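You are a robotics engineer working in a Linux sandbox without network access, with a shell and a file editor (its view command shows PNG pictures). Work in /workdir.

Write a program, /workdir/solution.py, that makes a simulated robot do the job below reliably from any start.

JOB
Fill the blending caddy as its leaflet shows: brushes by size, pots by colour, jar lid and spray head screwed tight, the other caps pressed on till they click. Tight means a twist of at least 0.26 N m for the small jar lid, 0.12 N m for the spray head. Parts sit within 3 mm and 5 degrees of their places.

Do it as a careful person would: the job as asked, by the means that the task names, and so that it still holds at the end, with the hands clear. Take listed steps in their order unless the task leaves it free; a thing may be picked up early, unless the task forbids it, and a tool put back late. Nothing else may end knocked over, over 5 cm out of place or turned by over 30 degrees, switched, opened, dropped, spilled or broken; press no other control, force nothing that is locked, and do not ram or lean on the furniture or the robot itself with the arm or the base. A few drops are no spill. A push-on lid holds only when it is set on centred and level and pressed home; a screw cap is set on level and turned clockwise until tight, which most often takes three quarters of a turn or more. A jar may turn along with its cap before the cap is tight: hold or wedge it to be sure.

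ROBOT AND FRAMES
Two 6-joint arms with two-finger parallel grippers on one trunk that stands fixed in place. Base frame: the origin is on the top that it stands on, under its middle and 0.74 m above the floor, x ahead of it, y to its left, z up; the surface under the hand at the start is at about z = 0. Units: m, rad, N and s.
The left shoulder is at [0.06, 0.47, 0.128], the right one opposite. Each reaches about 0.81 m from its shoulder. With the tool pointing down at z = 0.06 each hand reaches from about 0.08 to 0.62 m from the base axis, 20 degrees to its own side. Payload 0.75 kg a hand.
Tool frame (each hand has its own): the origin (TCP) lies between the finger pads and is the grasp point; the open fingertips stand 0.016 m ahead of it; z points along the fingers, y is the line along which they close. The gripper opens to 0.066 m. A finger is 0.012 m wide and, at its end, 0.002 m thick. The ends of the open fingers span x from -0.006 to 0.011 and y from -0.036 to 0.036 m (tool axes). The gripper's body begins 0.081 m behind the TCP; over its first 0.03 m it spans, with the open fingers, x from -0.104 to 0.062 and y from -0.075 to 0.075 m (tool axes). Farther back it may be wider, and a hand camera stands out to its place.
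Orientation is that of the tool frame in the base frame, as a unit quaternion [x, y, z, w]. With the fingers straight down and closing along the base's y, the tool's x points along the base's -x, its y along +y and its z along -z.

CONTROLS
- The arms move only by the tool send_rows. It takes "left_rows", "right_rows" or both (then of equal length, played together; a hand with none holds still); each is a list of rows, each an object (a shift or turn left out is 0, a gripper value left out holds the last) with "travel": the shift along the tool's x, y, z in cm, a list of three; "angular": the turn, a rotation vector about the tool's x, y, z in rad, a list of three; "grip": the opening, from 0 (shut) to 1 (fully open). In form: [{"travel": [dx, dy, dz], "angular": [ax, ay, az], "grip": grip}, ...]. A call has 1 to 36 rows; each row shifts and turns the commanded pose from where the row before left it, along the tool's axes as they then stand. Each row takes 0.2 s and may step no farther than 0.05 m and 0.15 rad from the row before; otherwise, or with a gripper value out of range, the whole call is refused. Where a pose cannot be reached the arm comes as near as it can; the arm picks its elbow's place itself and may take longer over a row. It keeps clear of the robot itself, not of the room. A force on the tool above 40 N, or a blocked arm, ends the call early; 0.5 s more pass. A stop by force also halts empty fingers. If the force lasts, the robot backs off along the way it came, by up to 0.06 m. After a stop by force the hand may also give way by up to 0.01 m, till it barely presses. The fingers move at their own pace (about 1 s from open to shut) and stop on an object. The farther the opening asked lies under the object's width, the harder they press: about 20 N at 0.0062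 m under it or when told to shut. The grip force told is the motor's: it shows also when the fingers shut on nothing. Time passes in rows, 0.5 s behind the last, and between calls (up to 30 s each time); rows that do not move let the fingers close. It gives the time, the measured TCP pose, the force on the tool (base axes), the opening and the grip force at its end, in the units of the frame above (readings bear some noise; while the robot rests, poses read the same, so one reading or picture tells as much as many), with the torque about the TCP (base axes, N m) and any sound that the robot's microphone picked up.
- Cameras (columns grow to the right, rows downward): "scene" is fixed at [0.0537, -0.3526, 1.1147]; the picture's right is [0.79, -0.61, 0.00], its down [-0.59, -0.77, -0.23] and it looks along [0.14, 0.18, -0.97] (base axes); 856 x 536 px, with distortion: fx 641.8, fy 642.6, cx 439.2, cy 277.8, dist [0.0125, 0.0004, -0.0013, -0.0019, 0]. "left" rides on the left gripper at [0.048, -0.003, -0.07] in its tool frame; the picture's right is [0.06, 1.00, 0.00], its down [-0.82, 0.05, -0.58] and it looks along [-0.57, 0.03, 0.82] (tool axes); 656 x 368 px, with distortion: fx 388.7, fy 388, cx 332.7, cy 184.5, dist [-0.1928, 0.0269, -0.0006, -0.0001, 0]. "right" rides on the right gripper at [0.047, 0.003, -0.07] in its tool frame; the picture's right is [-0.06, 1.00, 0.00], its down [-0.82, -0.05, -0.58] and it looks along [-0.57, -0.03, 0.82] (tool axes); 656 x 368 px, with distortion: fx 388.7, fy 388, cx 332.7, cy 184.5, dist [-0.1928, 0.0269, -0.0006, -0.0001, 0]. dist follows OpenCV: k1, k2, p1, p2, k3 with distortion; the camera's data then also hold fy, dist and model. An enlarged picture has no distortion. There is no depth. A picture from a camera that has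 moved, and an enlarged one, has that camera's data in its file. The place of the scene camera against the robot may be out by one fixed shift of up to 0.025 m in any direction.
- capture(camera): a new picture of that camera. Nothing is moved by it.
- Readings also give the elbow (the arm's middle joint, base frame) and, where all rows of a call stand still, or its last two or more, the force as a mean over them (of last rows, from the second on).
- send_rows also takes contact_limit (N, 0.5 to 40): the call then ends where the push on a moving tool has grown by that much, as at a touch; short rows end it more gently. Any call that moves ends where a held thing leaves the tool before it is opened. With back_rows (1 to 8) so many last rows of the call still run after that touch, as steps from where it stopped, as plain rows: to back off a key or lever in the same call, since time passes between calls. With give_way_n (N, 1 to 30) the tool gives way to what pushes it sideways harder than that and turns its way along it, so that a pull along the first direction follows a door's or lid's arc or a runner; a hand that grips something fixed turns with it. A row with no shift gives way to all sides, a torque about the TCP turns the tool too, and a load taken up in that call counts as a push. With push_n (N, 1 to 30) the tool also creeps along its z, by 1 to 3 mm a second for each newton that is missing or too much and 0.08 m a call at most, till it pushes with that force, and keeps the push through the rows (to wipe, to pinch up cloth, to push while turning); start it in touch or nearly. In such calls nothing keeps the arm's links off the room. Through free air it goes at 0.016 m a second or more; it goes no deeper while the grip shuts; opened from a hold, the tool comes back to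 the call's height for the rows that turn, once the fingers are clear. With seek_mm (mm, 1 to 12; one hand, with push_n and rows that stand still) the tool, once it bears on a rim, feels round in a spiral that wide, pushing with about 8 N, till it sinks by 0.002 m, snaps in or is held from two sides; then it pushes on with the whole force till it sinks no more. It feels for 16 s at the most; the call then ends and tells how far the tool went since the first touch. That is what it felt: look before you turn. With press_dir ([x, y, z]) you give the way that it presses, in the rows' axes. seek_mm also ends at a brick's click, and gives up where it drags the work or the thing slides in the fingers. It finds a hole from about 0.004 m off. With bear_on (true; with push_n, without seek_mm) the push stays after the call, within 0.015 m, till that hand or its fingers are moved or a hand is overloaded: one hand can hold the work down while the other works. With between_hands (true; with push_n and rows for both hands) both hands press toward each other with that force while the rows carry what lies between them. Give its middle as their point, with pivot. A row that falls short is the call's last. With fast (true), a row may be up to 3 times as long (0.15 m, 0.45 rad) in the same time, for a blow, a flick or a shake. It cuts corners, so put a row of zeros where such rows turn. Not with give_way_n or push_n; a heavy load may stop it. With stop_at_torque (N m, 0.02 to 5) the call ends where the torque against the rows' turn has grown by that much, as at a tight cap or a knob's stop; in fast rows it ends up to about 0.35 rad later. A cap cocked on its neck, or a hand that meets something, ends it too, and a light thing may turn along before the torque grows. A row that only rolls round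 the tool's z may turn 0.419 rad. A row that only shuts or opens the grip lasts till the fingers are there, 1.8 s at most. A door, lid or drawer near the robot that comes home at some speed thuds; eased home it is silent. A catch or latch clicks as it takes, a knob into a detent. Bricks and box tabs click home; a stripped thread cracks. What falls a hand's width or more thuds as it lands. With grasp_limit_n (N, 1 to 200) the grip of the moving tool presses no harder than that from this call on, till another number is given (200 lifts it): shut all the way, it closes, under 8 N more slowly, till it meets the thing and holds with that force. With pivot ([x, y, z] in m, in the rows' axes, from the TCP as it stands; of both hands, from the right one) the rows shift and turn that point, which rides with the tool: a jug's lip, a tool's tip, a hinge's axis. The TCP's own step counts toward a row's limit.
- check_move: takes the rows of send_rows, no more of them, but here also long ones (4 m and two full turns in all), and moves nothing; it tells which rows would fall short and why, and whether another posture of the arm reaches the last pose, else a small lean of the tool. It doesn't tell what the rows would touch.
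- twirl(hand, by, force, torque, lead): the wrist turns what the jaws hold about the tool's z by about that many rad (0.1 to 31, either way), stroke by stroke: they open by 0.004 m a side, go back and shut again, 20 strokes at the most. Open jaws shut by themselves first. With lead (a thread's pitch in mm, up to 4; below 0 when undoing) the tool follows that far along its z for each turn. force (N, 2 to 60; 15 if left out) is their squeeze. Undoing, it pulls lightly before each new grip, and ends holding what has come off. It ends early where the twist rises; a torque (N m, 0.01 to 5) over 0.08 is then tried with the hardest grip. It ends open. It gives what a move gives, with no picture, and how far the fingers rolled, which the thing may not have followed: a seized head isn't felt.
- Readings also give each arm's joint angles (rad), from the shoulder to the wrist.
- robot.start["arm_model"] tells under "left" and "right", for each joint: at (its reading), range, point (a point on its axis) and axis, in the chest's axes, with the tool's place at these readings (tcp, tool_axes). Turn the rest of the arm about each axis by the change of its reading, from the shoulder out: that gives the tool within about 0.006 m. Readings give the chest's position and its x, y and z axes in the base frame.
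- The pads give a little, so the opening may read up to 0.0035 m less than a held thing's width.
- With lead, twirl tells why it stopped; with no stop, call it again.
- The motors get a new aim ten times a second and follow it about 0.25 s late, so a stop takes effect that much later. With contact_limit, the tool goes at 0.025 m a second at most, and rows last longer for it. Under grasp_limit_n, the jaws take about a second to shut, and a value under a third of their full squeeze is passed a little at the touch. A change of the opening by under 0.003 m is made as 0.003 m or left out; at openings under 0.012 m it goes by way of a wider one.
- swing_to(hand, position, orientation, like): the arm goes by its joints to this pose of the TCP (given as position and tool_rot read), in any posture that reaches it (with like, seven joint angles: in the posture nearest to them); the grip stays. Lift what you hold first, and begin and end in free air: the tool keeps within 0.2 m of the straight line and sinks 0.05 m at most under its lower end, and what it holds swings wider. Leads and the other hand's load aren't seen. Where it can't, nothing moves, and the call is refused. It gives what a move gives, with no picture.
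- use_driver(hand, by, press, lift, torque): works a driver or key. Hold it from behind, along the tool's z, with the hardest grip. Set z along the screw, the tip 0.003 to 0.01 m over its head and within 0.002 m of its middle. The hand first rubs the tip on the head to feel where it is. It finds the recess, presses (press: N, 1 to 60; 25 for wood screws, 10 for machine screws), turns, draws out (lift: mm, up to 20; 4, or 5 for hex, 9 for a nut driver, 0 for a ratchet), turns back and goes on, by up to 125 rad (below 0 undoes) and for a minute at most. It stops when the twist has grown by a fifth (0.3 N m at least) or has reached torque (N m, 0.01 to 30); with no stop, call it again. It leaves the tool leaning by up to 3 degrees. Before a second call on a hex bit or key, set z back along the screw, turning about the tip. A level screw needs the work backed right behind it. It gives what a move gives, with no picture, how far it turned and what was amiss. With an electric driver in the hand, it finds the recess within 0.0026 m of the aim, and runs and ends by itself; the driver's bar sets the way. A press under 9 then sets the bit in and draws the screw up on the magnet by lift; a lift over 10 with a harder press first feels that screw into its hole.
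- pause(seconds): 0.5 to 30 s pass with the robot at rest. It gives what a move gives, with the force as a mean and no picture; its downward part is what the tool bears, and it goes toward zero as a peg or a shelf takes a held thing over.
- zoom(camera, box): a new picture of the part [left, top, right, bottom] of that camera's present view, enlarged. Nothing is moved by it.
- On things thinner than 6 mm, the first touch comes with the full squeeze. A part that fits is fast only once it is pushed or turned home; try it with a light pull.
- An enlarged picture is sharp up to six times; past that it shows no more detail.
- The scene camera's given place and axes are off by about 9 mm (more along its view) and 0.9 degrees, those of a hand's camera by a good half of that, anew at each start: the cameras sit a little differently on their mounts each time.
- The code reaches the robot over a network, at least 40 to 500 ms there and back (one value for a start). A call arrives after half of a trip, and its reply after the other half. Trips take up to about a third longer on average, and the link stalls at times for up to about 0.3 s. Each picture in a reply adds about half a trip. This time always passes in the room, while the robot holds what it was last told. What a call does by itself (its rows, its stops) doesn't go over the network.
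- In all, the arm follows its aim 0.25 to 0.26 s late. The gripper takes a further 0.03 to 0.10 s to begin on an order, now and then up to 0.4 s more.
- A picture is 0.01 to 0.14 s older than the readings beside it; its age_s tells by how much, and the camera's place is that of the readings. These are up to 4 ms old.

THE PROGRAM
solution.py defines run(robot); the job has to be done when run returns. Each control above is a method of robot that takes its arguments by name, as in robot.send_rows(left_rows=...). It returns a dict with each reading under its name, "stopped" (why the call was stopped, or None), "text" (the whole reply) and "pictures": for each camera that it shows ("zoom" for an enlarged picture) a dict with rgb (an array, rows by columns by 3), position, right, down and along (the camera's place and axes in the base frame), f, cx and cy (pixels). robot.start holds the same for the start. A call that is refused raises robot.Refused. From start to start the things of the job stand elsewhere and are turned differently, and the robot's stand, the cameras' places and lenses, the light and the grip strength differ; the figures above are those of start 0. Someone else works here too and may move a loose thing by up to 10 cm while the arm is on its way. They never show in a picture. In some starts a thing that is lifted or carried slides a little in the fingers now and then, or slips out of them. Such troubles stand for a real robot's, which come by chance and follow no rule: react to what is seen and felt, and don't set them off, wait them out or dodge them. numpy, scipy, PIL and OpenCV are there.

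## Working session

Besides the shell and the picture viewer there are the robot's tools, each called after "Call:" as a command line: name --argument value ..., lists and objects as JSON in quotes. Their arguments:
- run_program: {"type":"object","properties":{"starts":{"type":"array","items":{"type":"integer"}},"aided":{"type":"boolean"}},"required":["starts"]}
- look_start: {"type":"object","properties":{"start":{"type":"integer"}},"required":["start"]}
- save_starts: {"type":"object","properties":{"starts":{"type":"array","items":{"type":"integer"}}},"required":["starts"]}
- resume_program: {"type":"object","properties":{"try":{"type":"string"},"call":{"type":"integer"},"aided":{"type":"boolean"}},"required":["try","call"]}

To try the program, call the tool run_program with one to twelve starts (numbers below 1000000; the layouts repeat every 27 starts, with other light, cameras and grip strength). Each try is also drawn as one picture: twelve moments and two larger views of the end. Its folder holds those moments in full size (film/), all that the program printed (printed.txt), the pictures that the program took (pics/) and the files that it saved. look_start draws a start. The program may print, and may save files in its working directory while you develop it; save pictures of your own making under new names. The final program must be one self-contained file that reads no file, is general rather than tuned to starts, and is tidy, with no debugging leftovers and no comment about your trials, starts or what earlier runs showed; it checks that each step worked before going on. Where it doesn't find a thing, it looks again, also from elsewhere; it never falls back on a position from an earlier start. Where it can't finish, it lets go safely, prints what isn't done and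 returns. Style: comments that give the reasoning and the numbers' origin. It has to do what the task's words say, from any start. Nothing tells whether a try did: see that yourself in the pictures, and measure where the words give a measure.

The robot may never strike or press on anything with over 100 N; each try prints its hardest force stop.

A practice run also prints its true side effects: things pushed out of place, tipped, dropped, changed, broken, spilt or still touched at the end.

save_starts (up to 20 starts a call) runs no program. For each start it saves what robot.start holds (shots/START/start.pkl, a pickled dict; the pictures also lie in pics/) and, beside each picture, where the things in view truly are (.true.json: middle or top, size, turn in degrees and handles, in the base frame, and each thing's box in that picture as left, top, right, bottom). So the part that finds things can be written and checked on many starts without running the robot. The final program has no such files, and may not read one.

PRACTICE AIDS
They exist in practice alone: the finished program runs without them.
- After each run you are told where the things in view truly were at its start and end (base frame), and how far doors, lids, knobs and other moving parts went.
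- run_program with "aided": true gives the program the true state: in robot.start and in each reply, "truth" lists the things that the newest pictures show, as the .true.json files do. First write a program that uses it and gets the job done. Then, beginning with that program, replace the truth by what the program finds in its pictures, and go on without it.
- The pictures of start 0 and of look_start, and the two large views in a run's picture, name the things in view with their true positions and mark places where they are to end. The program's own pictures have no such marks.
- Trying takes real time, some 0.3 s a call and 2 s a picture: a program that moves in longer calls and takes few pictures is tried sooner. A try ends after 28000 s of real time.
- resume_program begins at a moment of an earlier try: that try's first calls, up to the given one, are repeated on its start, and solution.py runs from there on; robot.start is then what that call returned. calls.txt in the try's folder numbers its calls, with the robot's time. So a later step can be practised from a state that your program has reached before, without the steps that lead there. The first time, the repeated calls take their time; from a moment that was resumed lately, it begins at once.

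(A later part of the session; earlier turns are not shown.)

```bash
cd /workdir; cat src/30_view.py src/50_space.py
```

```text
# ------------------------------------------------------------------------------------------------
# Pictures, and fitting the edges of a known shape to them
# ------------------------------------------------------------------------------------------------

def stated_camera(picture):
    pose = shift(picture['position'])
    left, _, right = np.linalg.svd(np.array([picture['right'], picture['down'], picture['along']]).T)
    pose[:3, :3] = left @ right
    return pose


def finger_section(z, opening):
    """The x range and the inner and outer y of a finger, a wedge, at this z of the tool frame."""
    back = 0.016 - z
    return (-0.004 - 0.213 * back, 0.009 + 0.373 * back,
            opening / 2, opening / 2 + np.minimum(0.002 + 0.386 * back, 0.024))


class Lens:
    """What a camera shows from a pose."""

    def __init__(self, picture):
        self.size = np.array(picture['rgb'].shape[1::-1])
        self.focal = np.array([picture['f'], picture.get('fy', picture['f'])])
        self.centre = np.array([picture['cx'], picture['cy']])
        self.dist = picture.get('dist', [0] * 5)
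        self.pose = stated_camera(picture)

    @property
    def eye(self):
        return self.pose[:3, 3]

    def pixels(self, points):
        """Pixel and depth of points of the world. Far outside the picture the lens model is capped."""
        local = (points - self.eye) @ self.pose[:3, :3]
        depth = local[..., 2]
        x, y = (local[..., axis] / np.maximum(depth, 1e-4) for axis in (0, 1))
        k1, k2, p1, p2, _ = self.dist
        r2 = np.minimum(x * x + y * y, 2.2)
        gain = 1 + k1 * r2 + k2 * r2 * r2
        skew = 2 * np.clip(p1 * y + p2 * x, -0.01, 0.01)
        bent = np.stack([x * (gain + skew) + p2 * r2, y * (gain + skew) + p1 * r2], -1)
        return np.clip(self.centre + self.focal * bent, -2e4, 2e4), depth

    def on_level(self, pixels, height):
        """The points at a height that these pixels show."""
        matrix = np.array([[self.focal[0], 0, self.centre[0]], [0, self.focal[1], self.centre[1]], [0, 0, 1]])
        flat = cv2.undistortPointsIter(np.array(pixels, float).reshape(-1, 1, 2), matrix, np.array(self.dist, float),
                                       None, None, (cv2.TERM_CRITERIA_COUNT, 30, 0))[:, 0]
        rays = np.c_[flat, np.ones(len(flat))] @ self.pose[:3, :3].T
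        return self.eye + rays * ((height - self.eye[2]) / rays[:, 2:])


class View(Lens):
    """A picture of a hand camera, with the true place of the camera."""

    def __init__(self, picture, arm):
        super().__init__(picture)
        self.rgb = np.ascontiguousarray(picture['rgb'][..., :3])
        self.stated = self.pose
        self.arm, self.readings, self.opening = arm, arm.readings, arm.opening
        self.place()

    def place(self):
        """Work out the camera's true pose from the arm's present calibration."""
        arm = self.arm
        self.pose = (arm.tool_at(arm.true_angles(self.readings)) @ inverse(arm.stated_tool(self.readings))
                     @ self.stated @ arm.mount_error)
        self.tool = self.pose @ inverse(arm.mount)
        self.fingers = np.zeros(self.rgb.shape[:2], np.uint8)
        # Each finger in slices, its outer face narrower than its inner one, and the slide behind it.
        slices = [[[x, y, z + MM] for y, top in ((inner - 0.6 * MM + 0.06 * (0.016 - z), high), (outer, 0.0124 - 0.21 * z))
                   for x in (low - MM, top + MM)]
                  for z in np.linspace(0.016, -0.056, 7) for low, high, inner, outer in [finger_section(z, self.opening)]]
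        bodies = [np.vstack(pair) for pair in zip(slices, slices[1:])]
        bodies.append(grid([-0.02, 0.0285], self.opening / 2 + np.linspace(0.01, 0.06, 6), [-0.06, -0.045]))
        for side, body in itertools.product((-1, 1), bodies):
            self.paint(self.fingers, moved(self.tool, body * [1, side, 1]), 1)

    def paint(self, canvas, points, value):
        """Fill the outline of a convex body."""
        pixels, depth = self.pixels(points)
        if np.sum(depth > 0.005) > 2:
            cv2.fillConvexPoly(canvas, cv2.convexHull(np.rint(pixels[depth > 0.005]).astype(np.int32)), value)

    def lookup(self, image, pixels):
        index = np.clip(np.rint(pixels).astype(int), 0, self.size - 1)
        return image[index[..., 1], index[..., 0]]

    def shows(self, pixels):
        """Whether pixels lie in the picture and beside the fingers."""
        return np.all((pixels > 2) & (pixels < self.size - 3), -1) & (self.lookup(self.fingers, pixels) == 0)

    def nearest(self, bodies):
        """A rough depth picture of convex bodies, each given by points on it."""
        depth = np.full(self.rgb.shape[:2], 9, np.float32)
        ranges = [float(self.pixels(points.mean(0))[1]) for points in bodies]
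        for index in np.argsort(ranges)[::-1]:
            self.paint(depth, bodies[index], ranges[index])
        return cv2.erode(depth, np.ones((5, 5), np.uint8))

    def smooth(self, blur):
        """The picture with the bare table as a grey of 170, whatever the camera's gain and cast."""
        return cv2.GaussianBlur(self.rgb.astype(np.float32), (0, 0), blur) * (170 / self.arm.white).astype(np.float32)


def sample(image, pixels):
    """Values of an image between its pixels."""
    flat = pixels.reshape(-1, 2).astype(np.float32)
    flat = np.vstack([flat, np.zeros((-len(flat) % 1024, 2), np.float32)]).reshape(-1, 1024, 2)
    values = cv2.remap(image, flat, None, cv2.INTER_LINEAR, borderMode=cv2.BORDER_REPLICATE)
    return values.reshape((-1,) + image.shape[2:])[:pixels.size // 2].reshape(pixels.shape[:-1] + image.shape[2:])


class Edges:
    """Points on the edges of a shape, with the edge's direction there.

    sense is 1 where the picture has to be darker on the left of the edge, and 0 where it may be
    either. group tells the edges apart.
    """

    def __init__(self, pieces):
        self.points = np.vstack([piece[0] for piece in pieces])
        self.along = np.vstack([np.broadcast_to(piece[1], np.shape(piece[0])) for piece in pieces])
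        self.sense = np.concatenate([np.full(len(piece[0]), piece[2]) for piece in pieces])
        self.group = np.concatenate([np.full(len(piece[0]), index) for index, piece in enumerate(pieces)])

    def only(self, keep):
        self.points, self.along = self.points[keep], self.along[keep]
        self.sense, self.group = self.sense[keep], self.group[keep]
        return self

    def seen_from(self, view, pose, depths=None):
        """Pixels, the direction across the edge in the picture, and which points are in sight."""
        pixels, depth = view.pixels(moved(pose, self.points))
        ahead = unit(view.pixels(moved(pose, self.points + 1e-4 * self.along))[0] - pixels)
        visible = view.shows(pixels) & (depth > 0.02)
        if depths is not None:
            visible &= view.lookup(depths, pixels) > depth
        return pixels, np.stack([-ahead[..., 1], ahead[..., 0]], -1), visible


def contrast(before, after, sense):
    """How much of an edge lies between two colours, whatever the brightness of the picture."""
    change = (after - before) / (0.5 * (after + before).mean(-1, keepdims=True) + 20)
    return np.where(sense > 0, change.mean(-1), np.sqrt(np.mean(change ** 2, -1)))


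def score_poses(view, edges, poses, blur, depths=None):
    """For each pose, how many of the edge points lie on an edge of the picture."""
    image = view.smooth(blur)
    scores = []
    for first in range(0, len(poses), 1000):
        pixels, across, visible = edges.seen_from(view, poses[first:first + 1000], depths)
        strength = contrast(sample(image, pixels - blur * across), sample(image, pixels + blur * across),
                            edges.sense)
        scores.append(np.sum(np.tanh(strength / 0.1) * visible, 1))
    return np.concatenate(scores)


class Fit:
    """The pose of a shape that puts its edges on those of some pictures.

    spread says how far the pose may be from the one expected: turns about and shifts along the
    axes of a frame, the shape's own if none is given. reaches (pixels) go from coarse to fine.
    A round part may look thicker or thinner than it is by its slack, as the light falls. That
    growth is fitted too, or it would be taken for a shift along the line of sight.
    """

    def __init__(self, views, shape, pose, spread, reaches=(6, 3, 2, 1.5), expected=None, blockers=(), frame=None):
        self.pose, self.growth = pose, 0
        expected = pose if expected is None else expected
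        carry = np.eye(4) if frame is None else inverse(expected) @ frame
        ways = untwist(carry @ twist(np.diag(spread) * 1e-3) @ inverse(carry)) * 1e3
        prior = np.linalg.inv(block_diag(ways.T @ ways, shape.slack ** 2) + 1e-12 * np.eye(7))
        sights = [(view, view.smooth(0.7), view.nearest(blockers) if len(blockers) else None) for view in views]
        for reach in reaches:
            found = [self.search(view, image, depths, shape, reach) for view, image, depths in sights]
            slope, offsets, strengths, _ = (np.concatenate(part) for part in zip(*found))
            drift = np.r_[untwist(inverse(expected) @ self.pose), self.growth]
            step = np.zeros(7)
            for width in np.geomspace(reach, max(reach / 4, 0.5), 6):
                misses = offsets - (slope @ step)[:, None]
                merit = np.tanh(strengths / 0.08) / (1 + (misses / width) ** 2) ** 2
                pick = np.arange(len(merit)), merit.argmax(1)
                # Edges are found to about half a pixel. Their errors are much alike along an edge,
                # so that any number of points counts for no more than 20 a picture.
                weights = merit[pick] / 0.5 ** 2 / (1 + merit[pick].sum() / (20 * len(views)))
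                self.information = slope.T @ (slope * weights[:, None])
                step = np.linalg.solve(self.information + prior, slope.T @ (weights * offsets[pick]) - prior @ drift)
            self.pose, self.growth = self.pose @ twist(step[:6]), self.growth + step[6]
        # A point counts as a hit as far as it lies on a clear edge with no much clearer one beside it.
        found = [self.search(view, image, depths, shape, 5) for view, image, depths in sights]
        _, offsets, strengths, self.groups = (np.concatenate(part) for part in zip(*found))
        here = np.max(strengths * np.clip(2 - abs(offsets) / 0.8, 0, 1), 1, initial=0)
        self.hits = np.tanh(here / 0.04) * np.minimum(here / (0.6 * strengths[:, 0] + 1e-9), 1)
        self.count = self.hits.sum()
        self.share = self.count / max(len(self.hits), 1)
        self.covariance = np.linalg.inv(self.information + prior)[:6, :6]

    def search(self, view, image, depths, shape, reach):
        """Look across each edge for the three clearest changes of colour."""
        edges = copy.copy(shape.edges(spot(inverse(self.pose), view.eye)))
        outward = unit(edges.points * [1, 1, 0])
        edges.points = edges.points + self.growth * outward
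        pixels, across, visible = edges.seen_from(view, self.pose, depths)
        points, pixels, across = edges.points[visible], pixels[visible], across[visible]
        if not len(points):
            return np.zeros((0, 7)), np.zeros((0, 3)), np.zeros((0, 3)), np.zeros(0, int)
        gradient = np.stack([np.sum((view.pixels(moved(self.pose, points + 1e-5 * axis))[0] - pixels) * across, 1)
                             for axis in np.eye(3)], 1) / 1e-5
        steps = np.arange(-reach - 1.5, reach + 1.6, 0.5)
        line = pixels[:, None] + steps[:, None] * across[:, None]
        aside = across[:, None, ::-1] * [1, -1]
        colours = sum(sample(image, line + side * aside) for side in (-1.2, 0, 1.2)) / 3
        strength = contrast(colours[:, :-2], colours[:, 2:], edges.sense[visible, None])
        before, peak, after = strength[:, :-2], strength[:, 1:-1], strength[:, 2:]
        offsets = steps[2:-2] + 0.25 * (after - before) / np.maximum(2 * peak - before - after, 1e-6)
        floor = np.maximum(0.018, 0.2 * strength.max(1, keepdims=True))
        peak = np.where((peak >= before) & (peak > after) & (peak > floor), peak, 0)
        best = np.argsort(-peak, 1)[:, :3]
        strengths = np.take_along_axis(peak, best, 1)
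        slope = np.c_[np.cross(points, gradient), gradient, np.sum(gradient * outward[visible], 1)]
        return slope, np.take_along_axis(offsets, best, 1) * (strengths > 0), strengths, edges.group[visible]


def fit_around(views, shape, pose, frame, offsets, spread, blockers=()):
    """Fit a shape that may be further off than Fit can see: try it at many offsets (turns and shifts
    in a frame) and refine the likeliest. Another pose has to match clearly better than the given one."""
    poses = frame @ twist(offsets) @ inverse(frame) @ pose
    ends = moved(poses, np.array([shape.bottom * Z, shape.top * Z, 0.02 * X]))
    scores = sum(score_poses(view, shape.edges(spot(inverse(pose), view.eye)), poses, 3,
                             view.nearest(blockers) if len(blockers) else None) for view in views)
    scores *= 1 - 0.1 * length(offsets / (abs(offsets).max(0) + 1e-9))
    best = Fit(views, shape, pose, spread, (10, 6, 4, 3, 2), blockers=blockers, frame=frame)
    least, bar = best.count + 2, best.share + 0.15
    for _ in range(3):
        index = scores.argmax()
        scores[length(ends - ends[index]).max(1) < 4 * MM] = -np.inf
        fit = Fit(views, shape, poses[index], 2 * np.array(spread), (6, 4, 3, 2), blockers=blockers, frame=frame)
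        if fit.count > least and fit.share > bar:
            best, bar = fit, fit.share
    return best


class Plan:
    """A level piece of the world, to redraw pictures on as if seen from straight above."""

    def __init__(self, low, high, step):
        self.low, self.step = np.array(low, float), step
        xs, ys = (np.arange(a, b, step) for a, b in zip(low, high))
        self.shape = len(xs), len(ys)
        self.cells = grid(xs, ys).reshape(self.shape + (2,))

    def redraw(self, view, height):
        """The picture on the plane at this height, and where it shows that plane."""
        pixels, depth = view.pixels(np.dstack([self.cells, np.full(self.shape, height)]))
        image = cv2.remap(view.smooth(0.5), pixels.astype(np.float32), None, cv2.INTER_LINEAR)
        return image, view.shows(pixels) & (depth > 0.02)


# ------------------------------------------------------------------------------------------------
# Keeping clear of things
# ------------------------------------------------------------------------------------------------

def box_balls(low, high, pad):
    """Balls (x, y, z, radius) that stand for a box: large ones inside, small ones along its edges."""
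    low, high = np.array(low), np.array(high)
    radius = (high - low).min() / 2
    inner = grid(*(np.linspace(a + radius, b - radius, int((b - a) / radius / 1.7 + 0.1)) for a, b in zip(low, high)))
    outer = grid(*(np.linspace(a, b, int((b - a) / 0.02) + 2) for a, b in zip(low, high)))
    outer = outer[np.sum((outer == low) | (outer == high), 1) >= 2]
    return np.vstack([np.c_[inner, np.full(len(inner), radius + pad)], np.c_[outer, np.full(len(outer), pad)]])


# The gripper in its tool frame, measured in pictures: slide rail, camera, motor, second camera.
GRIPPER_BODY = np.vstack([
    box_balls([-0.025, -0.075, -0.1], [0.042, 0.075, -0.073], 3 * MM),
    box_balls([0.03, -0.011, -0.092], [0.063, 0.011, -0.068], 3 * MM),
    box_balls([-0.03, -0.03, -0.135], [0.03, 0.03, -0.1], 3 * MM),
    box_balls([-0.11, -0.024, -0.14], [-0.025, 0.024, -0.093], 4 * MM)])
WRIST_BALLS = np.array([[0, 0, z, 0.042] for z in (-0.15, -0.175, -0.2)])
FOREARM_BALLS = np.array([[0, 0, z, 0.042] for z in np.linspace(0, 0.27, 10)])
UPPER_ARM_BALLS = np.array([[0, 0, z, 0.05] for z in np.linspace(0.18, 0.3, 4)] + [[0.06, 0, 0.3, 0.055]])
FAR = 0.03    # more room than this is no better


def finger_balls(opening):
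    balls = []
    for z in (0.016, 0.009, 0.001, -0.008, -0.018, -0.029, -0.041, -0.053, -0.065):
        low, high, inner, outer = finger_section(z, opening)
        pad = 0.3 * MM + 0.03 * (0.016 - z)
        balls += [[x, side * y, z, pad] for side in (-1, 1) for y in (inner, outer)
                  for x in np.linspace(low, high, 2 if z > -0.005 else 4)]
    return np.array(balls)


def arm_solids(arm):
    """An arm as an obstacle for the other one."""
    frames = arm.base @ link_frames(arm.angles)
    shoulder, elbow, wrist, tool = frames[1, :3, 3], frames[2, :3, 3], frames[4, :3, 3], frames[6]
    reach = arm.opening / 2
    return [rod(shoulder, elbow, 0.07), rod(elbow, wrist, 0.045), rod(wrist, spot(tool, -0.1 * Z), 0.045),
            box(tool, [-0.025, -0.075, -0.1], [0.063, 0.075, -0.068]),
            box(tool, [-0.11, -0.024, -0.14], [0, 0.024, -0.093])] + [
        box(tool, [low, -reach - width, z - 0.021], [high, reach + width, z])
        for z in (0.016, -0.005, -0.026, -0.047)
        for low, high, _, width in [finger_section(z - 0.021, 0)]] + arm.cargo()


class Space:
    """The room that an arm has, with its fingers at some opening and perhaps a part in them.

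    cargo are balls in the tool frame. upright is the direction in the tool frame that has to keep
    pointing up, for things that could spill.
    """

    def __init__(self, arm, solids, opening, cargo=np.zeros((0, 4)), upright=None):
        self.arm, self.solids, self.upright = arm, solids, upright
        self.hand = np.vstack([GRIPPER_BODY, cargo, finger_balls(opening), WRIST_BALLS])
        self.bulky = len(GRIPPER_BODY) + len(cargo)
        self.radii = np.r_[self.hand[:, 3], FOREARM_BALLS[:, 3], UPPER_ARM_BALLS[:, 3]]

    def room(self, angles, floor=True):
        """The least distance to any obstacle for each set of angles; negative if it collides or is NaN.

        Without floor, the table only counts where it is hit: low grasps have to come close to it.
        """
        flat = np.reshape(angles, (-1, 6))
        room = np.full(len(flat), -1.0)
        usable = np.flatnonzero(self.arm.in_range(flat))
        for first in range(0, len(usable), 500):
            room[usable[first:first + 500]] = self.measure(flat[usable[first:first + 500]], floor)
        return room.reshape(np.shape(angles)[:-1])

    def measure(self, angles, floor):
        frames = self.arm.base @ link_frames(angles)
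        balls = np.concatenate([moved(frames[:, 6], self.hand[:, :3]), moved(frames[:, 3], FOREARM_BALLS[:, :3]),
                                moved(frames[:, 1], UPPER_ARM_BALLS[:, :3])], 1)
        gaps = balls[..., 2] - self.radii
        if not floor:
            gaps = np.where(gaps > 0, FAR, gaps)
        # The hand and its cargo against the arm's own forearm, a rod 0.03 m in radius.
        own = moved(inverse(frames[:, 3]) @ frames[:, 6], self.hand[:self.bulky, :3])
        own[..., 2] -= np.clip(own[..., 2], 0, FOREARM - 0.03)
        own = (length(own) - 0.03 - self.radii[:self.bulky]).min(1)
        low, high = (balls - self.radii[:, None]).min(1) - FAR, (balls + self.radii[:, None]).max(1) + FAR
        for solid in self.solids:
            near = np.flatnonzero(np.all((high > solid.low) & (low < solid.high), 1))
            if len(near):
                reach = self.radii[:, None] + FAR
                which, ball = np.nonzero(np.all((balls[near] + reach > solid.low) & (balls[near] - reach < solid.high), 2))
                which = near[which]
                gaps[which, ball] = np.minimum(gaps[which, ball], solid.distance(balls[which, ball]) - self.radii[ball])
        return np.minimum(gaps.min(1), np.where(own > 0, FAR, own))

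    def levelled(self, path):
        """The nearest postures with the cargo upright."""
        if self.upright is None:
            return path
        tools = self.arm.tool_at(path)
        return self.arm.angles_for(about(tools[..., :3, 3], swing(tools[..., :3, :3] @ self.upright, Z)) @ tools)

    def route(self, start, goal, margin=0.012):
        """Legs of a way through free air. Near its two ends it needs no more room than they have."""
        if not self.arm.in_range(goal):
            raise Trouble(f'the {self.arm.name} arm cannot reach there')
        # A joint may have come to rest a little beyond the range that is planned in.
        start = np.clip(start, JOINT_LOW + self.arm.offsets + 1.01 * JOINT_RESERVE, JOINT_HIGH + self.arm.offsets - 1.01 * JOINT_RESERVE)
        ends = np.array([start, goal])
        end_places, end_room = self.arm.tool_at(ends)[:, :3, 3], self.room(ends)

        def leg(a, b):
            path = np.linspace(a, b, int(span(a, b) / 0.008) + 2)
            path[1:-1] = self.levelled(path[1:-1]) if len(path) > 2 else path[1:-1]
            if not abs(np.diff(path, axis=0)).max() < 0.25:
                return None
            away = length(self.arm.tool_at(path)[:, None, :3, 3] - end_places)
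            needed = np.minimum(margin, (end_room - 1.5 * MM + 0.1 * away).min(1))
            clear = np.all(self.room(path[::5]) >= needed[::5]) and np.all(self.room(path) >= needed)
            return path if clear else None

        def straightened(stops):
            legs, at = [], 0
            while at < len(stops) - 1:
                for to in range(len(stops) - 1, at, -1):
                    path = leg(stops[at], stops[to])
                    if path is not None:
                        break
                else:
                    return None
                legs.append(path)
                at = to
            return legs

        # Straight, or over the top: both ends raised to one height.
        for height in np.arange(end_places[:, 2].min(), 0.46, 0.04):
            lift = shift(np.maximum(height - end_places[:, 2:], 0) * Z)
            raised = self.arm.angles_for(lift @ self.arm.tool_at(ends))
            legs = straightened([start, *raised[self.room(raised) > margin], goal])
            if legs:
                return legs
        # Else two trees of random stops grow toward each other.
        rng = np.random.default_rng(0)
        trees = [[[start]], [[goal]]]
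        for attempt in range(1500):
            mine, other = trees[attempt % 2], trees[1 - attempt % 2]
            stop = start + (goal - start) * rng.uniform(-0.1, 1.1, 6) + rng.normal(size=6) * rng.uniform(0.1, 0.9)
            branch = min(mine, key=lambda stops: span(stops[-1], stop))
            stop = self.levelled(branch[-1] + (stop - branch[-1]) * min(1, 0.3 / span(branch[-1], stop)))
            if self.room(stop) < 0 or leg(branch[-1], stop) is None:
                continue
            mine.append(branch + [stop])
            meet = min(other, key=lambda stops: span(stops[-1], stop))
            if leg(stop, meet[-1]) is not None:
                stops = mine[-1] + meet[::-1]
                legs = straightened(stops[::-1] if attempt % 2 else stops)
                if legs:
                    return legs
        raise Trouble(f'no free way for the {self.arm.name} arm')
```

```bash
cd /workdir; cat src/40_shapes.py
```

```text
# ------------------------------------------------------------------------------------------------
# The caddy and its parts. Sizes were measured in close pictures and are given in millimetres.
# ------------------------------------------------------------------------------------------------

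def ring_edge(centre, radius, sense=0, spacing=4 * MM):
    around = circle(max(14, int(2 * np.pi * radius / spacing)))
    return np.asarray(centre) + radius * around, np.cross(Z, around), sense


def straight_edge(start, end, spacing=4 * MM):
    start, end = np.asarray(start, float), np.asarray(end, float)
    count = max(2, int(length(end - start) / spacing))
    return start + (np.arange(count)[:, None] + 0.5) / count * (end - start), unit(end - start), 0


def frame_edges(half_x, half_y, z, spacing):
    corners = np.array([[-1, -1, 1], [1, -1, 1], [1, 1, 1], [-1, 1, 1]]) * [half_x, half_y, z]
    return [straight_edge(a, b, spacing) for a, b in zip(corners, np.roll(corners, 1, 0))]


def end_patch(radius, z, facing=1):
    """Points on a round end, with the way they face. Patches are where a part's colours are read."""
    points = np.vstack([z * Z + scale * radius * circle(6) for scale in (0.3, 0.7)])
    return points, facing * Z + 0 * points


class Solid:
    """A box, or a cylinder along its z, by the pose of its middle and its half sizes."""

    def __init__(self, pose, half, cylinder=False):
        self.pose, self.half, self.cylinder = pose, np.array(half, float), cylinder
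        base = circle(12) if cylinder else grid([-1, 1], [-1, 1], [0])
        self.corners = moved(pose, np.vstack([base + Z, base - Z]) * self.half)
        self.low, self.high = self.corners.min(0), self.corners.max(0)

    def distance(self, points):
        local = abs((points - self.pose[:3, 3]) @ self.pose[:3, :3])
        if self.cylinder:
            local = np.stack([length(local[..., :2]), local[..., 2]], -1)
        beyond = local - self.half[-local.shape[-1]:]
        return length(np.maximum(beyond, 0)) + np.minimum(beyond.max(-1), 0)

    def at(self, pose):
        return Solid(pose @ self.pose, self.half, self.cylinder)

    def balls(self):
        """Balls (x, y, z, radius) at most 16 mm apart that stand for it when it is carried."""
        xs, ys, zs = (np.linspace(-half, half, int(half / 0.008) + 2) for half in self.half)
        points = np.vstack([circle(10) * self.half + z * Z for z in zs]) if self.cylinder else grid(xs, ys, zs)
        return np.c_[moved(self.pose, points), np.full(len(points), 0.5 * MM)]


def box(pose, low, high):
    low, high = np.array(low, float), np.array(high, float)
    return Solid(pose @ shift((low + high) / 2), (high - low) / 2)


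def rod(start, end, radius):
    start, end = np.array(start, float), np.array(end, float)
    return Solid(shift((start + end) / 2) @ swing(Z, end - start + 1e-9), [radius, radius, length(end - start) / 2], True)


PAD = np.array([2.5, 0, 11]) * MM    # where the fingers bear on a part, in the tool frame


def holds(heights, leans, rolls=(0,)):
    """Tool poses that pinch a part on its z axis at a height, leaning away from that axis (deg).

    With a negative lean the camera is on the upper side of the hand.
    """
    height, lean, roll = grid(heights, leans, rolls).T
    return turn(2, roll * DEG) @ shift(height[:, None] * MM * Z) @ turn(1, np.pi - lean * DEG) @ shift(-PAD)


def rim_holds(leans):
    """The same for flat parts: the lowest corner of the fingertips stays 2.5 mm above their foot."""
    return np.vstack([holds([2.5 + 5 * np.cos(lean * DEG) + 6.5 * abs(np.sin(lean * DEG))], [lean]) for lean in leans])


def yaws(step, full=360):
    return turn(2, np.arange(0, full, step) * DEG)


class Turned:
    """A round part along its z.

    outline lists radius and height from the bottom up, and for a flattened part its half thickness
    along y. rings are the circles that show on it, or in it through a mouth of some radius. grips
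    lists its kinds of holds: tool poses, and its width there. Its colour shows between the heights tinted, or else on its top.
    """

    spins = np.arange(24) * 15 * DEG    # turns about its z that change nothing
    rests = np.eye(4)[None]             # the poses in which it can be left on the table
    attitudes = rests                   # and those in which it is looked for
    doubles = rests                     # moves after which its edges look much the same
    slack = 0.3 * MM                    # how much its radius may seem to be off

    def __init__(self, outline, rings, grips, spacing=2, mouth=0, tinted=None):
        self.outline = np.array([(*row, row[0])[:3] for row in outline]) * MM
        self.rings, self.spacing = np.array(rings) * MM, spacing * MM
        self.holds, self.mouth = [(poses, width * MM) for poses, width in grips], mouth * MM
        self.radius, self.bottom, self.top = self.outline[:, 0].max(), self.outline[0, 1], self.outline[-1, 1]
        self.reach = np.hypot(self.radius, (self.top - self.bottom) / 2)    # from its middle
        self.patches = [self.wall_patch(*tinted) if tinted else end_patch(self.radius, self.top)]
        self.bulk = [Solid(shift((a[1] + b[1]) / 2 * Z), [radius, thickness, (b[1] - a[1]) / 2], thickness == radius)
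                     for a, b in zip(self.outline, self.outline[1:]) if b[1] > a[1]
                     for radius, _, thickness in [np.maximum(a, b)]]

    def section(self, z):
        """Half width and half thickness at a height."""
        return np.stack([np.interp(z, self.outline[:, 1], self.outline[:, axis]) for axis in (0, 2)], -1)

    def wall_patch(self, low, high):
        heights = np.linspace(low, high, 6).repeat(12) * MM
        facing = np.tile(circle(12), (6, 1))
        return np.c_[(self.section(heights) - 0.4 * MM) * facing[:, :2], heights], facing

    def hides(self, points, eye):
        """Whether the body lies between points and the eye."""
        rays = points[:, None] + np.geomspace(MM, 0.08, 24)[:, None] * unit(eye - points)[:, None]
        inside = length(rays[..., :2] / (self.section(rays[..., 2]) - 0.15 * MM)) < 1
        hidden = np.any(inside & (rays[..., 2] > self.bottom) & (rays[..., 2] < self.top), 1)
        if self.mouth and eye[2] > self.top:
            exits = points + (eye - points) * (self.top - points[:, 2:]) / (eye[2] - points[:, 2:])
            inner = length(points[:, :2]) < self.section(points[:, 2])[:, 0] - 0.7 * MM
            hidden &= ~(inner & (length(exits[:, :2]) < self.mouth))
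        return hidden

    def pieces(self, eye):
        pieces = []
        for radius, z in self.rings:
            points, along, sense = ring_edge(z * Z, radius, 0, self.spacing)
            flatten = [1, self.section(z)[1] / self.section(z)[0], 1]
            pieces.append((points * flatten, unit(along * flatten), sense))
        for (r0, z0, t0), (r1, z1, t1) in zip(self.outline, self.outline[1:]):
            # A cone's outline runs where its surface is edge-on to the eye.
            seen = eye[:2] * [1, (r0 + r1) / (t0 + t1)]
            cosine = (r0 + (r1 - r0) / (z1 - z0 + 1e-9) * (eye[2] - z0)) / (length(seen) + 1e-9)
            if z1 - z0 > 2 * MM and abs(cosine) < 0.97:
                for angle in heading(seen) + np.array([-1, 1]) * np.arccos(cosine):
                    out = np.array([np.cos(angle), np.sin(angle), 1])
                    pieces.append(straight_edge(out * [r0, t0, z0], out * [r1, t1, z1], self.spacing))
        return pieces

    def edges(self, eye):
        edges = Edges(self.pieces(eye))
        return edges.only(~self.hides(edges.points, eye))


class Brush(Turned):
    """From the tip of the handle up to the bristles, with its flat along x."""

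    spins = np.array([0, np.pi])
    rests = Turned.rests[:0]    # flat on the table it is too low for the fingers

    def __init__(self, handle, neck, head, long):
        outline = [(2, 0), (3, 3), (handle, 57), (handle, 110), (neck, 152, min(neck, 0.85 * handle)),
                   (0.96 * head, 173, 3.5), (0.96 * head, 188, 3), (head, long, 1.5)]
        # Held on the round part of the handle, between the two rails of its rack.
        grips = holds([112], [-75, -65, -55, 55, 65, 75], np.arange(0, 180, 10))
        super().__init__(outline, [(2, 0), (3, 3), (neck, 152), (0.96 * head, 188), (head, long)], [(grips, 2 * handle)], 3,
                         tinted=(40, 140))
        self.patches.append(self.wall_patch(190, long - 2))
        self.doubles = np.vstack([shift(np.arange(-45, 46, 3)[:, None] * MM * Z) @ about(self.top / 2 * Z, turn(1, flip))
                                  for flip in (0, np.pi)])
        # On the rack its middle is 19.5 mm up, and the bristles are 1.5 degrees down.
        self.attitudes = yaws(2) @ shift(19.5 * MM * Z) @ turn(1, 91.5 * DEG) @ turn(2, 90 * DEG) @ shift(-self.top / 2 * Z)


class Capped(Turned):
    """A vessel with its screw cap on at a height, held by the cap."""

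    def __init__(self, vessel, cap, height):
        lower = [row for row in vessel.outline / MM if row[1] < height]
        upper = [row + height * Y for row in cap.outline / MM if row[1] >= 0]
        upper = upper[np.argmax([row[0] for row in upper]):]
        rings = [ring for ring in vessel.rings / MM if ring[1] < height]
        rings += [ring + [0, height] for ring in cap.rings / MM if ring[1] >= 0]
        super().__init__(lower + [[lower[-1][0], height]] + upper, rings,
                         [(shift(height * MM * Z) @ poses, width / MM) for poses, width in cap.holds[:1]])
        self.height, self.foot = height * MM, 2 * vessel.radius
        self.patches = [(points + self.height * Z, facing) for points, facing in cap.patches] + vessel.patches


class Squeezed:
    """A thin-walled part as it looks between the fingers: narrower along its y by a factor."""

    def __init__(self, shape, factor):
        self.shape, self.scale = shape, np.array([1, factor, 1])
        self.bottom, self.top, self.slack = shape.bottom, shape.top, shape.slack

    def edges(self, eye):
        edges = self.shape.edges(eye / self.scale)
        edges.points, edges.along = edges.points * self.scale, unit(edges.along * self.scale)
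        return edges


class Caddy:
    """The caddy's frame lies under its middle: x along the rows, y from the pots to the brushes."""

    TOP, FLOOR, slack = 25.6 * MM, 12 * MM, 0
    HALF = np.array([145, 97, 12.8]) * MM
    # x, y and radius of each part's hole, as the leaflet assigns them
    HOLES = {name: np.array(hole) * MM for name, hole in {
        'white pot': (-99, -65, 20), 'teal pot': (-33, -65, 20),
        'blue pot': (33, -65, 20), 'purple pot': (99, -65, 20),
        'bottle': (-90, 3, 19), 'jar': (0, 3, 25), 'cup': (90, 3, 25),
        'white brush': (-95, 75, 5.7), 'green brush': (-57, 75, 5.7), 'blue brush': (-15, 75, 5.7),
        'red brush': (34, 75, 5.7), 'black brush': (90, 75, 5.7)}.items()}
    POSTS = np.array([[-128, 75, 0], [128, 75, 0]]) * MM
    SHOULDER, PIN_TOP = 74 * MM, 89.5 * MM

    def __init__(self):
        # A dark hole looks 0.33 mm smaller in radius than it is.
        pieces = [ring_edge([x, y, self.TOP], radius - 0.33 * MM, 1, 3 * MM) for x, y, radius in self.HOLES.values()]
        self.outline = Edges(pieces + frame_edges(*self.HALF[:2], self.TOP, 10 * MM))
        self.bulk = [Solid(shift(self.HALF * Z), self.HALF)] + [
            rod(post + low * Z, post + high * Z, radius) for post in self.POSTS
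            for low, high, radius in ((self.TOP, self.SHOULDER, 8 * MM), (self.SHOULDER, self.PIN_TOP, 4 * MM))]

    def edges(self, eye):
        return self.outline


class Bridge:
    """Its frame lies under its middle, and on the caddy it is turned like the caddy's."""

    HALF = np.array([142, 17, 5]) * MM
    HOLES = np.array([(-128, 4.8), (-95, 6.2), (-57, 7.2), (-15, 8.2), (34, 9.2), (90, 10.2), (128, 4.8)]) * MM
    spins, bottom, top, radius, reach, slack = np.zeros(1), 0, 10 * MM, 143 * MM, 143 * MM, 0
    rests, attitudes, doubles = yaws(90), yaws(1.5), Turned.doubles
    patches = [(grid([-0.11, -0.035, 0.01, 0.06], [-0.01, 0.01], [top]), np.tile(Z, (8, 1)))]

    def __init__(self):
        self.outline = Edges([ring_edge([x, 0, self.top], radius, 0, 2 * MM) for x, radius in self.HOLES]
                             + frame_edges(self.HALF[0], 16.8 * MM, self.top, 4 * MM))
        self.bulk = [Solid(shift(self.HALF * Z), self.HALF)]
        grips = rim_holds([0, -15, 15, -30, 30])
        grips = np.vstack([shift(x * MM * X) @ grips for x in (0, -20, 20, -40, 40, -55, 55)])
        self.holds = [(np.vstack([grips, turn(2, np.pi) @ grips]), 34 * MM)]

    def edges(self, eye):
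        return self.outline


class Block:
    """The wooden stand that the spray head comes in. It stays where it is."""

    HALF = np.array([24.1, 24.1, 27.5]) * MM
    bottom, top, reach, slack = 0, 55 * MM, 40 * MM, 0
    attitudes, doubles = yaws(6, 90), Turned.doubles
    patches = [(grid([-0.018, 0.018], [-0.018, 0.018], [top]), np.tile(Z, (4, 1)))]

    def __init__(self):
        self.bulk = [Solid(shift(self.HALF * Z), self.HALF)]

    def edges(self, eye):
        pieces = frame_edges(*self.HALF[:2], self.top, 3 * MM) + [ring_edge(self.top * Z, 4.8 * MM, 1)]
        for side in turn(2, np.arange(4) * 90 * DEG):
            left, right = moved(side, self.HALF * [[1, -1, 0], [1, 1, 0]])
            if eye @ side[:3, 0] > self.HALF[0]:
                pieces += [straight_edge(a, b, 3 * MM) for a, b in
                           ((left, right), (left, left + self.top * Z), (right, right + self.top * Z))]
        return Edges(pieces)


class Leaflet:
    """An A3 sheet on a wedge-shaped stand. Its frame lies at the middle of its lower edge, z up the sheet."""

    WIDTH, HEIGHT, LEAN, slack = 0.42, 0.3, 30 * DEG, 0

    def __init__(self):
        corners = np.array([[0, 1, 1], [0, 1, 0], [0, -1, 0], [0, -1, 1]]) * [0, self.WIDTH / 2, self.HEIGHT]
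        self.outline = Edges([straight_edge(a, b, 8 * MM) for a, b in zip(corners, corners[1:])])
        self.bulk = [box(np.eye(4), [-3 * MM, -self.WIDTH / 2, -0.01], [0.17, self.WIDTH / 2, self.HEIGHT])]

    def edges(self, eye):
        return self.outline


UPRIGHT = [0, -10, 10, -20, 20, -30, 30, -40, 40]
ANY_WAY = UPRIGHT + [-50, 50, -60, 60, -70, 70, -80, 80]
ACROSS = [-90, 90, -100, 100, -110, 110, -120, 120, -130, 130]
CADDY, BRIDGE, BLOCK, LEAFLET = Caddy(), Bridge(), Block(), Leaflet()
POT = Turned([(19, 0), (19, 43.8)], [(19, 0), (19, 11.6), (19, 32.4), (19, 43.8), (17.65, 43.8)],
             [(holds([31], UPRIGHT), 38)], tinted=(16, 28))
POT.patches.append(end_patch(17 * MM, POT.top))
POT_LID = Turned([(21.45, 0), (21.45, 11.3)], [(21.45, 0), (21.4, 11.3)], [(rim_holds(UPRIGHT[:7]), 43), (rim_holds(ANY_WAY[7:11]), 43)])
JAR_LID = Turned([(23.6, 0), (23.6, 12.8)], [(23.6, 0), (23.6, 12.8)], [(rim_holds(UPRIGHT[:7]), 47.2), (rim_holds(ANY_WAY[7:11]), 47.2)])
CUP = Turned([(23.5, 0), (28, 66)], [(23.5, 0), (22.2, 3), (28, 66), (26.5, 66)], [(holds([52], UPRIGHT), 54.5)],
             mouth=26.2, tinted=(20, 60))
JAR = Turned([(24, 0), (24, 43), (21, 49.5), (21, 62)], [(24, 0), (22.4, 2), (24, 18.3), (24, 40.3), (21, 62), (19.6, 62)],
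             [(holds([35], UPRIGHT), 48)], mouth=19.3, tinted=(5, 42))
BOTTLE = Turned([(18, 0), (18, 48.3), (10.1, 58), (10.1, 73.7)], [(18, 0), (16.9, 2), (18, 48.3), (10.1, 73.7), (8.9, 73.7)],
                [(holds([39], UPRIGHT), 36)], mouth=8.6, tinted=(10, 45))
# The spray head's frame lies at the lower rim of its collar, with the dip tube below it.
SPRAY_HEAD = Turned([(1.85, -48), (1.85, 0), (13.7, 0), (13.7, 19.7), (8.6, 19.7), (8.6, 31), (7.5, 31), (7.5, 47.8)],
                    [(1.85, -48), (13.7, 0), (13.7, 19.7), (8.6, 31), (7, 47.8)],
                    [(holds([11], ANY_WAY), 27.4), (holds([11], ACROSS), 27.4), (holds([41], ANY_WAY[9:] + ACROSS[:4]), 15),
                     (holds([-36], ANY_WAY[-2:] + ACROSS), 3.7)], 1.5, tinted=(2, 45))
OVERCAP = Turned([(10.8, 0), (10.7, 32)], [(10.8, 0), (10.7, 32)],
                 [(holds([19], ANY_WAY), 21.5), (holds([16], ACROSS), 21.5)], 1.5, tinted=(4, 28))
CAPPED = {JAR_LID: Capped(JAR, JAR_LID, 53.4), SPRAY_HEAD: Capped(BOTTLE, SPRAY_HEAD, 57)}
# The spray head lies on the edges of its collar and its top, which tilts it by 13 degrees.
COMPASS = turn(2, np.arange(8) * 135 * DEG)
SPRAY_HEAD.rests = COMPASS @ shift(17.8 * MM * Z) @ turn(1, 103 * DEG)
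SPRAY_HEAD.attitudes = yaws(6) @ SPRAY_HEAD.rests[0]
OVERCAP.rests = np.vstack([OVERCAP.rests, COMPASS @ shift([-16 * MM, 0, 11 * MM]) @ turn(1, 90 * DEG)])
OVERCAP.patches += [end_patch(9 * MM, 0, -1), end_patch(9 * MM, OVERCAP.top)]
OVERCAP.doubles = about(OVERCAP.top / 2 * Z, turn(0, [0, np.pi]))
OVERCAP.attitudes = np.vstack([OVERCAP.attitudes, yaws(8, 180) @ OVERCAP.rests[1]])
# Radius of the handle, half widths at the ferrule and at the bristles, and length.
BRUSHES = {'black': Brush(8.7, 13.1, 25.8, 225), 'red': Brush(7.8, 10, 20, 219.5), 'blue': Brush(6.8, 6.6, 12.8, 213.5),
           'green': Brush(5.9, 4.9, 9.7, 211.5), 'white': Brush(5.1, 4.3, 6.4, 209)}


# The colours of each part's patches, as the logarithms of red, green and blue over those of the
# bare table. They are medians of many pictures, and vary by about 0.1 in brightness, 0.03 in hue.
BRISTLES = (-0.36, -0.68, -1.15)
COLOURS = {
    'block': [(0.04, -0.07, -0.22)], 'bridge': [(-0.71, -0.92, -1.03)], 'cup': [(-0.1, -0.2, -0.8)],
    'black brush': [(-1.48, -1.45, -1.32), BRISTLES], 'red brush': [(-0.35, -1.31, -1.23), BRISTLES],
    'blue brush': [(-1.43, -1.27, -0.51), BRISTLES], 'green brush': [(-1.23, -0.8, -0.92), BRISTLES],
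    'white brush': [(-0.07, -0.06, 0.03), BRISTLES], 'jar': [(-0.14, -0.13, -0.08)], 'bottle': [(-0.62, -0.42, -0.08)],
    'jar lid': [(-1.25, -1.19, -0.99)], 'spray head': [(0.03, 0.04, 0.12)],
    'overcap': [(0.05, -0.38, -1.02), (-0.9, -1.6, -2.6), (-0.4, -0.85, -1.3)],
    'purple pot': [(-1.05, -1.35, -0.65), (-0.62, -1.01, -0.06)], 'blue pot': [(-1.5, -1.2, -0.38), (-1.12, -0.66, 0.21)],
    'teal pot': [(-1.2, -0.5, -0.4), (-0.73, 0.07, 0.18)], 'white pot': [(-0.3, -0.32, -0.29), (0.21, 0.25, 0.32)],
    'purple lid': [(-0.61, -0.89, -0.08)], 'blue lid': [(-0.79, -0.5, 0.25)],
    'teal lid': [(-0.75, -0.01, 0.13)], 'white lid': [(0.21, 0.23, 0.31)]}


class Part:
    """A part and its seat in the caddy's frame. gates are the heights over the seat at which it
    has to pass into a hole or over a rim. Once in, it comes to rest no higher than rest."""

    def __init__(self, name, shape, place=(0, 0), height=0, gates=(), rest=3.5, vessel=None, tight=0, snaps=False):
        self.name, self.shape, self.colours = name, shape, np.array(COLOURS[name])
        self.seat = shift([place[0], place[1], height])
        self.gates, self.rest = np.array(gates) * MM, rest * MM
        self.vessel = vessel    # the name of what it still has to be screwed on
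        self.tight = tight      # the twist that it still has to be given (N m)
        self.snaps = snaps      # whether it still has to click
        self.pose = None        # where it was last, unless it is in a hand
        self.lost = True        # whether it has to be looked for
        self.seated = False

    def solids(self):
        return [] if self.pose is None else [solid.at(self.pose) for solid in self.shape.bulk]

    def join(self, vessel):
        """Once its thread has taken, a cap and its vessel are one part."""
        self.name, self.shape, self.vessel = 'closed ' + vessel.name, CAPPED[self.shape], None
        self.colours = np.vstack([self.colours, vessel.colours])
        self.seat, self.gates, self.rest = vessel.seat, vessel.gates, vessel.rest


def leaflet_parts():
    """All parts, in the order of the leaflet's steps."""
    holes, floor = CADDY.HOLES, CADDY.FLOOR
    colours = ['purple', 'blue', 'teal', 'white']
    parts = [Part('bridge', BRIDGE, CADDY.POSTS.mean(0), CADDY.SHOULDER, [15.5])]
    parts += [Part(colour + ' brush', shape, holes[colour + ' brush'], floor, [72, 13.6], 7)
              for colour, shape in BRUSHES.items()]
    parts += [Part(name, shape, holes[name], floor, [13.6]) for name, shape in (('cup', CUP), ('jar', JAR), ('bottle', BOTTLE))]
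    parts += [Part('jar lid', JAR_LID, holes['jar'], 65.4 * MM, [8.6], 5.5, 'jar', 0.26),
              Part('spray head', SPRAY_HEAD, holes['bottle'], 69 * MM, [65, 17], 6.5, 'bottle', 0.12),
              Part('overcap', OVERCAP, holes['bottle'], 90.6 * MM, [26, 11], 5.5, snaps=True)]
    parts += [Part(colour + ' pot', POT, holes[colour + ' pot'], floor, [13.6]) for colour in colours]
    parts += [Part(colour + ' lid', POT_LID, holes[colour + ' pot'], 47.3 * MM, [8.7], 5.5, snaps=True) for colour in colours]
    return {part.name: part for part in parts}
```

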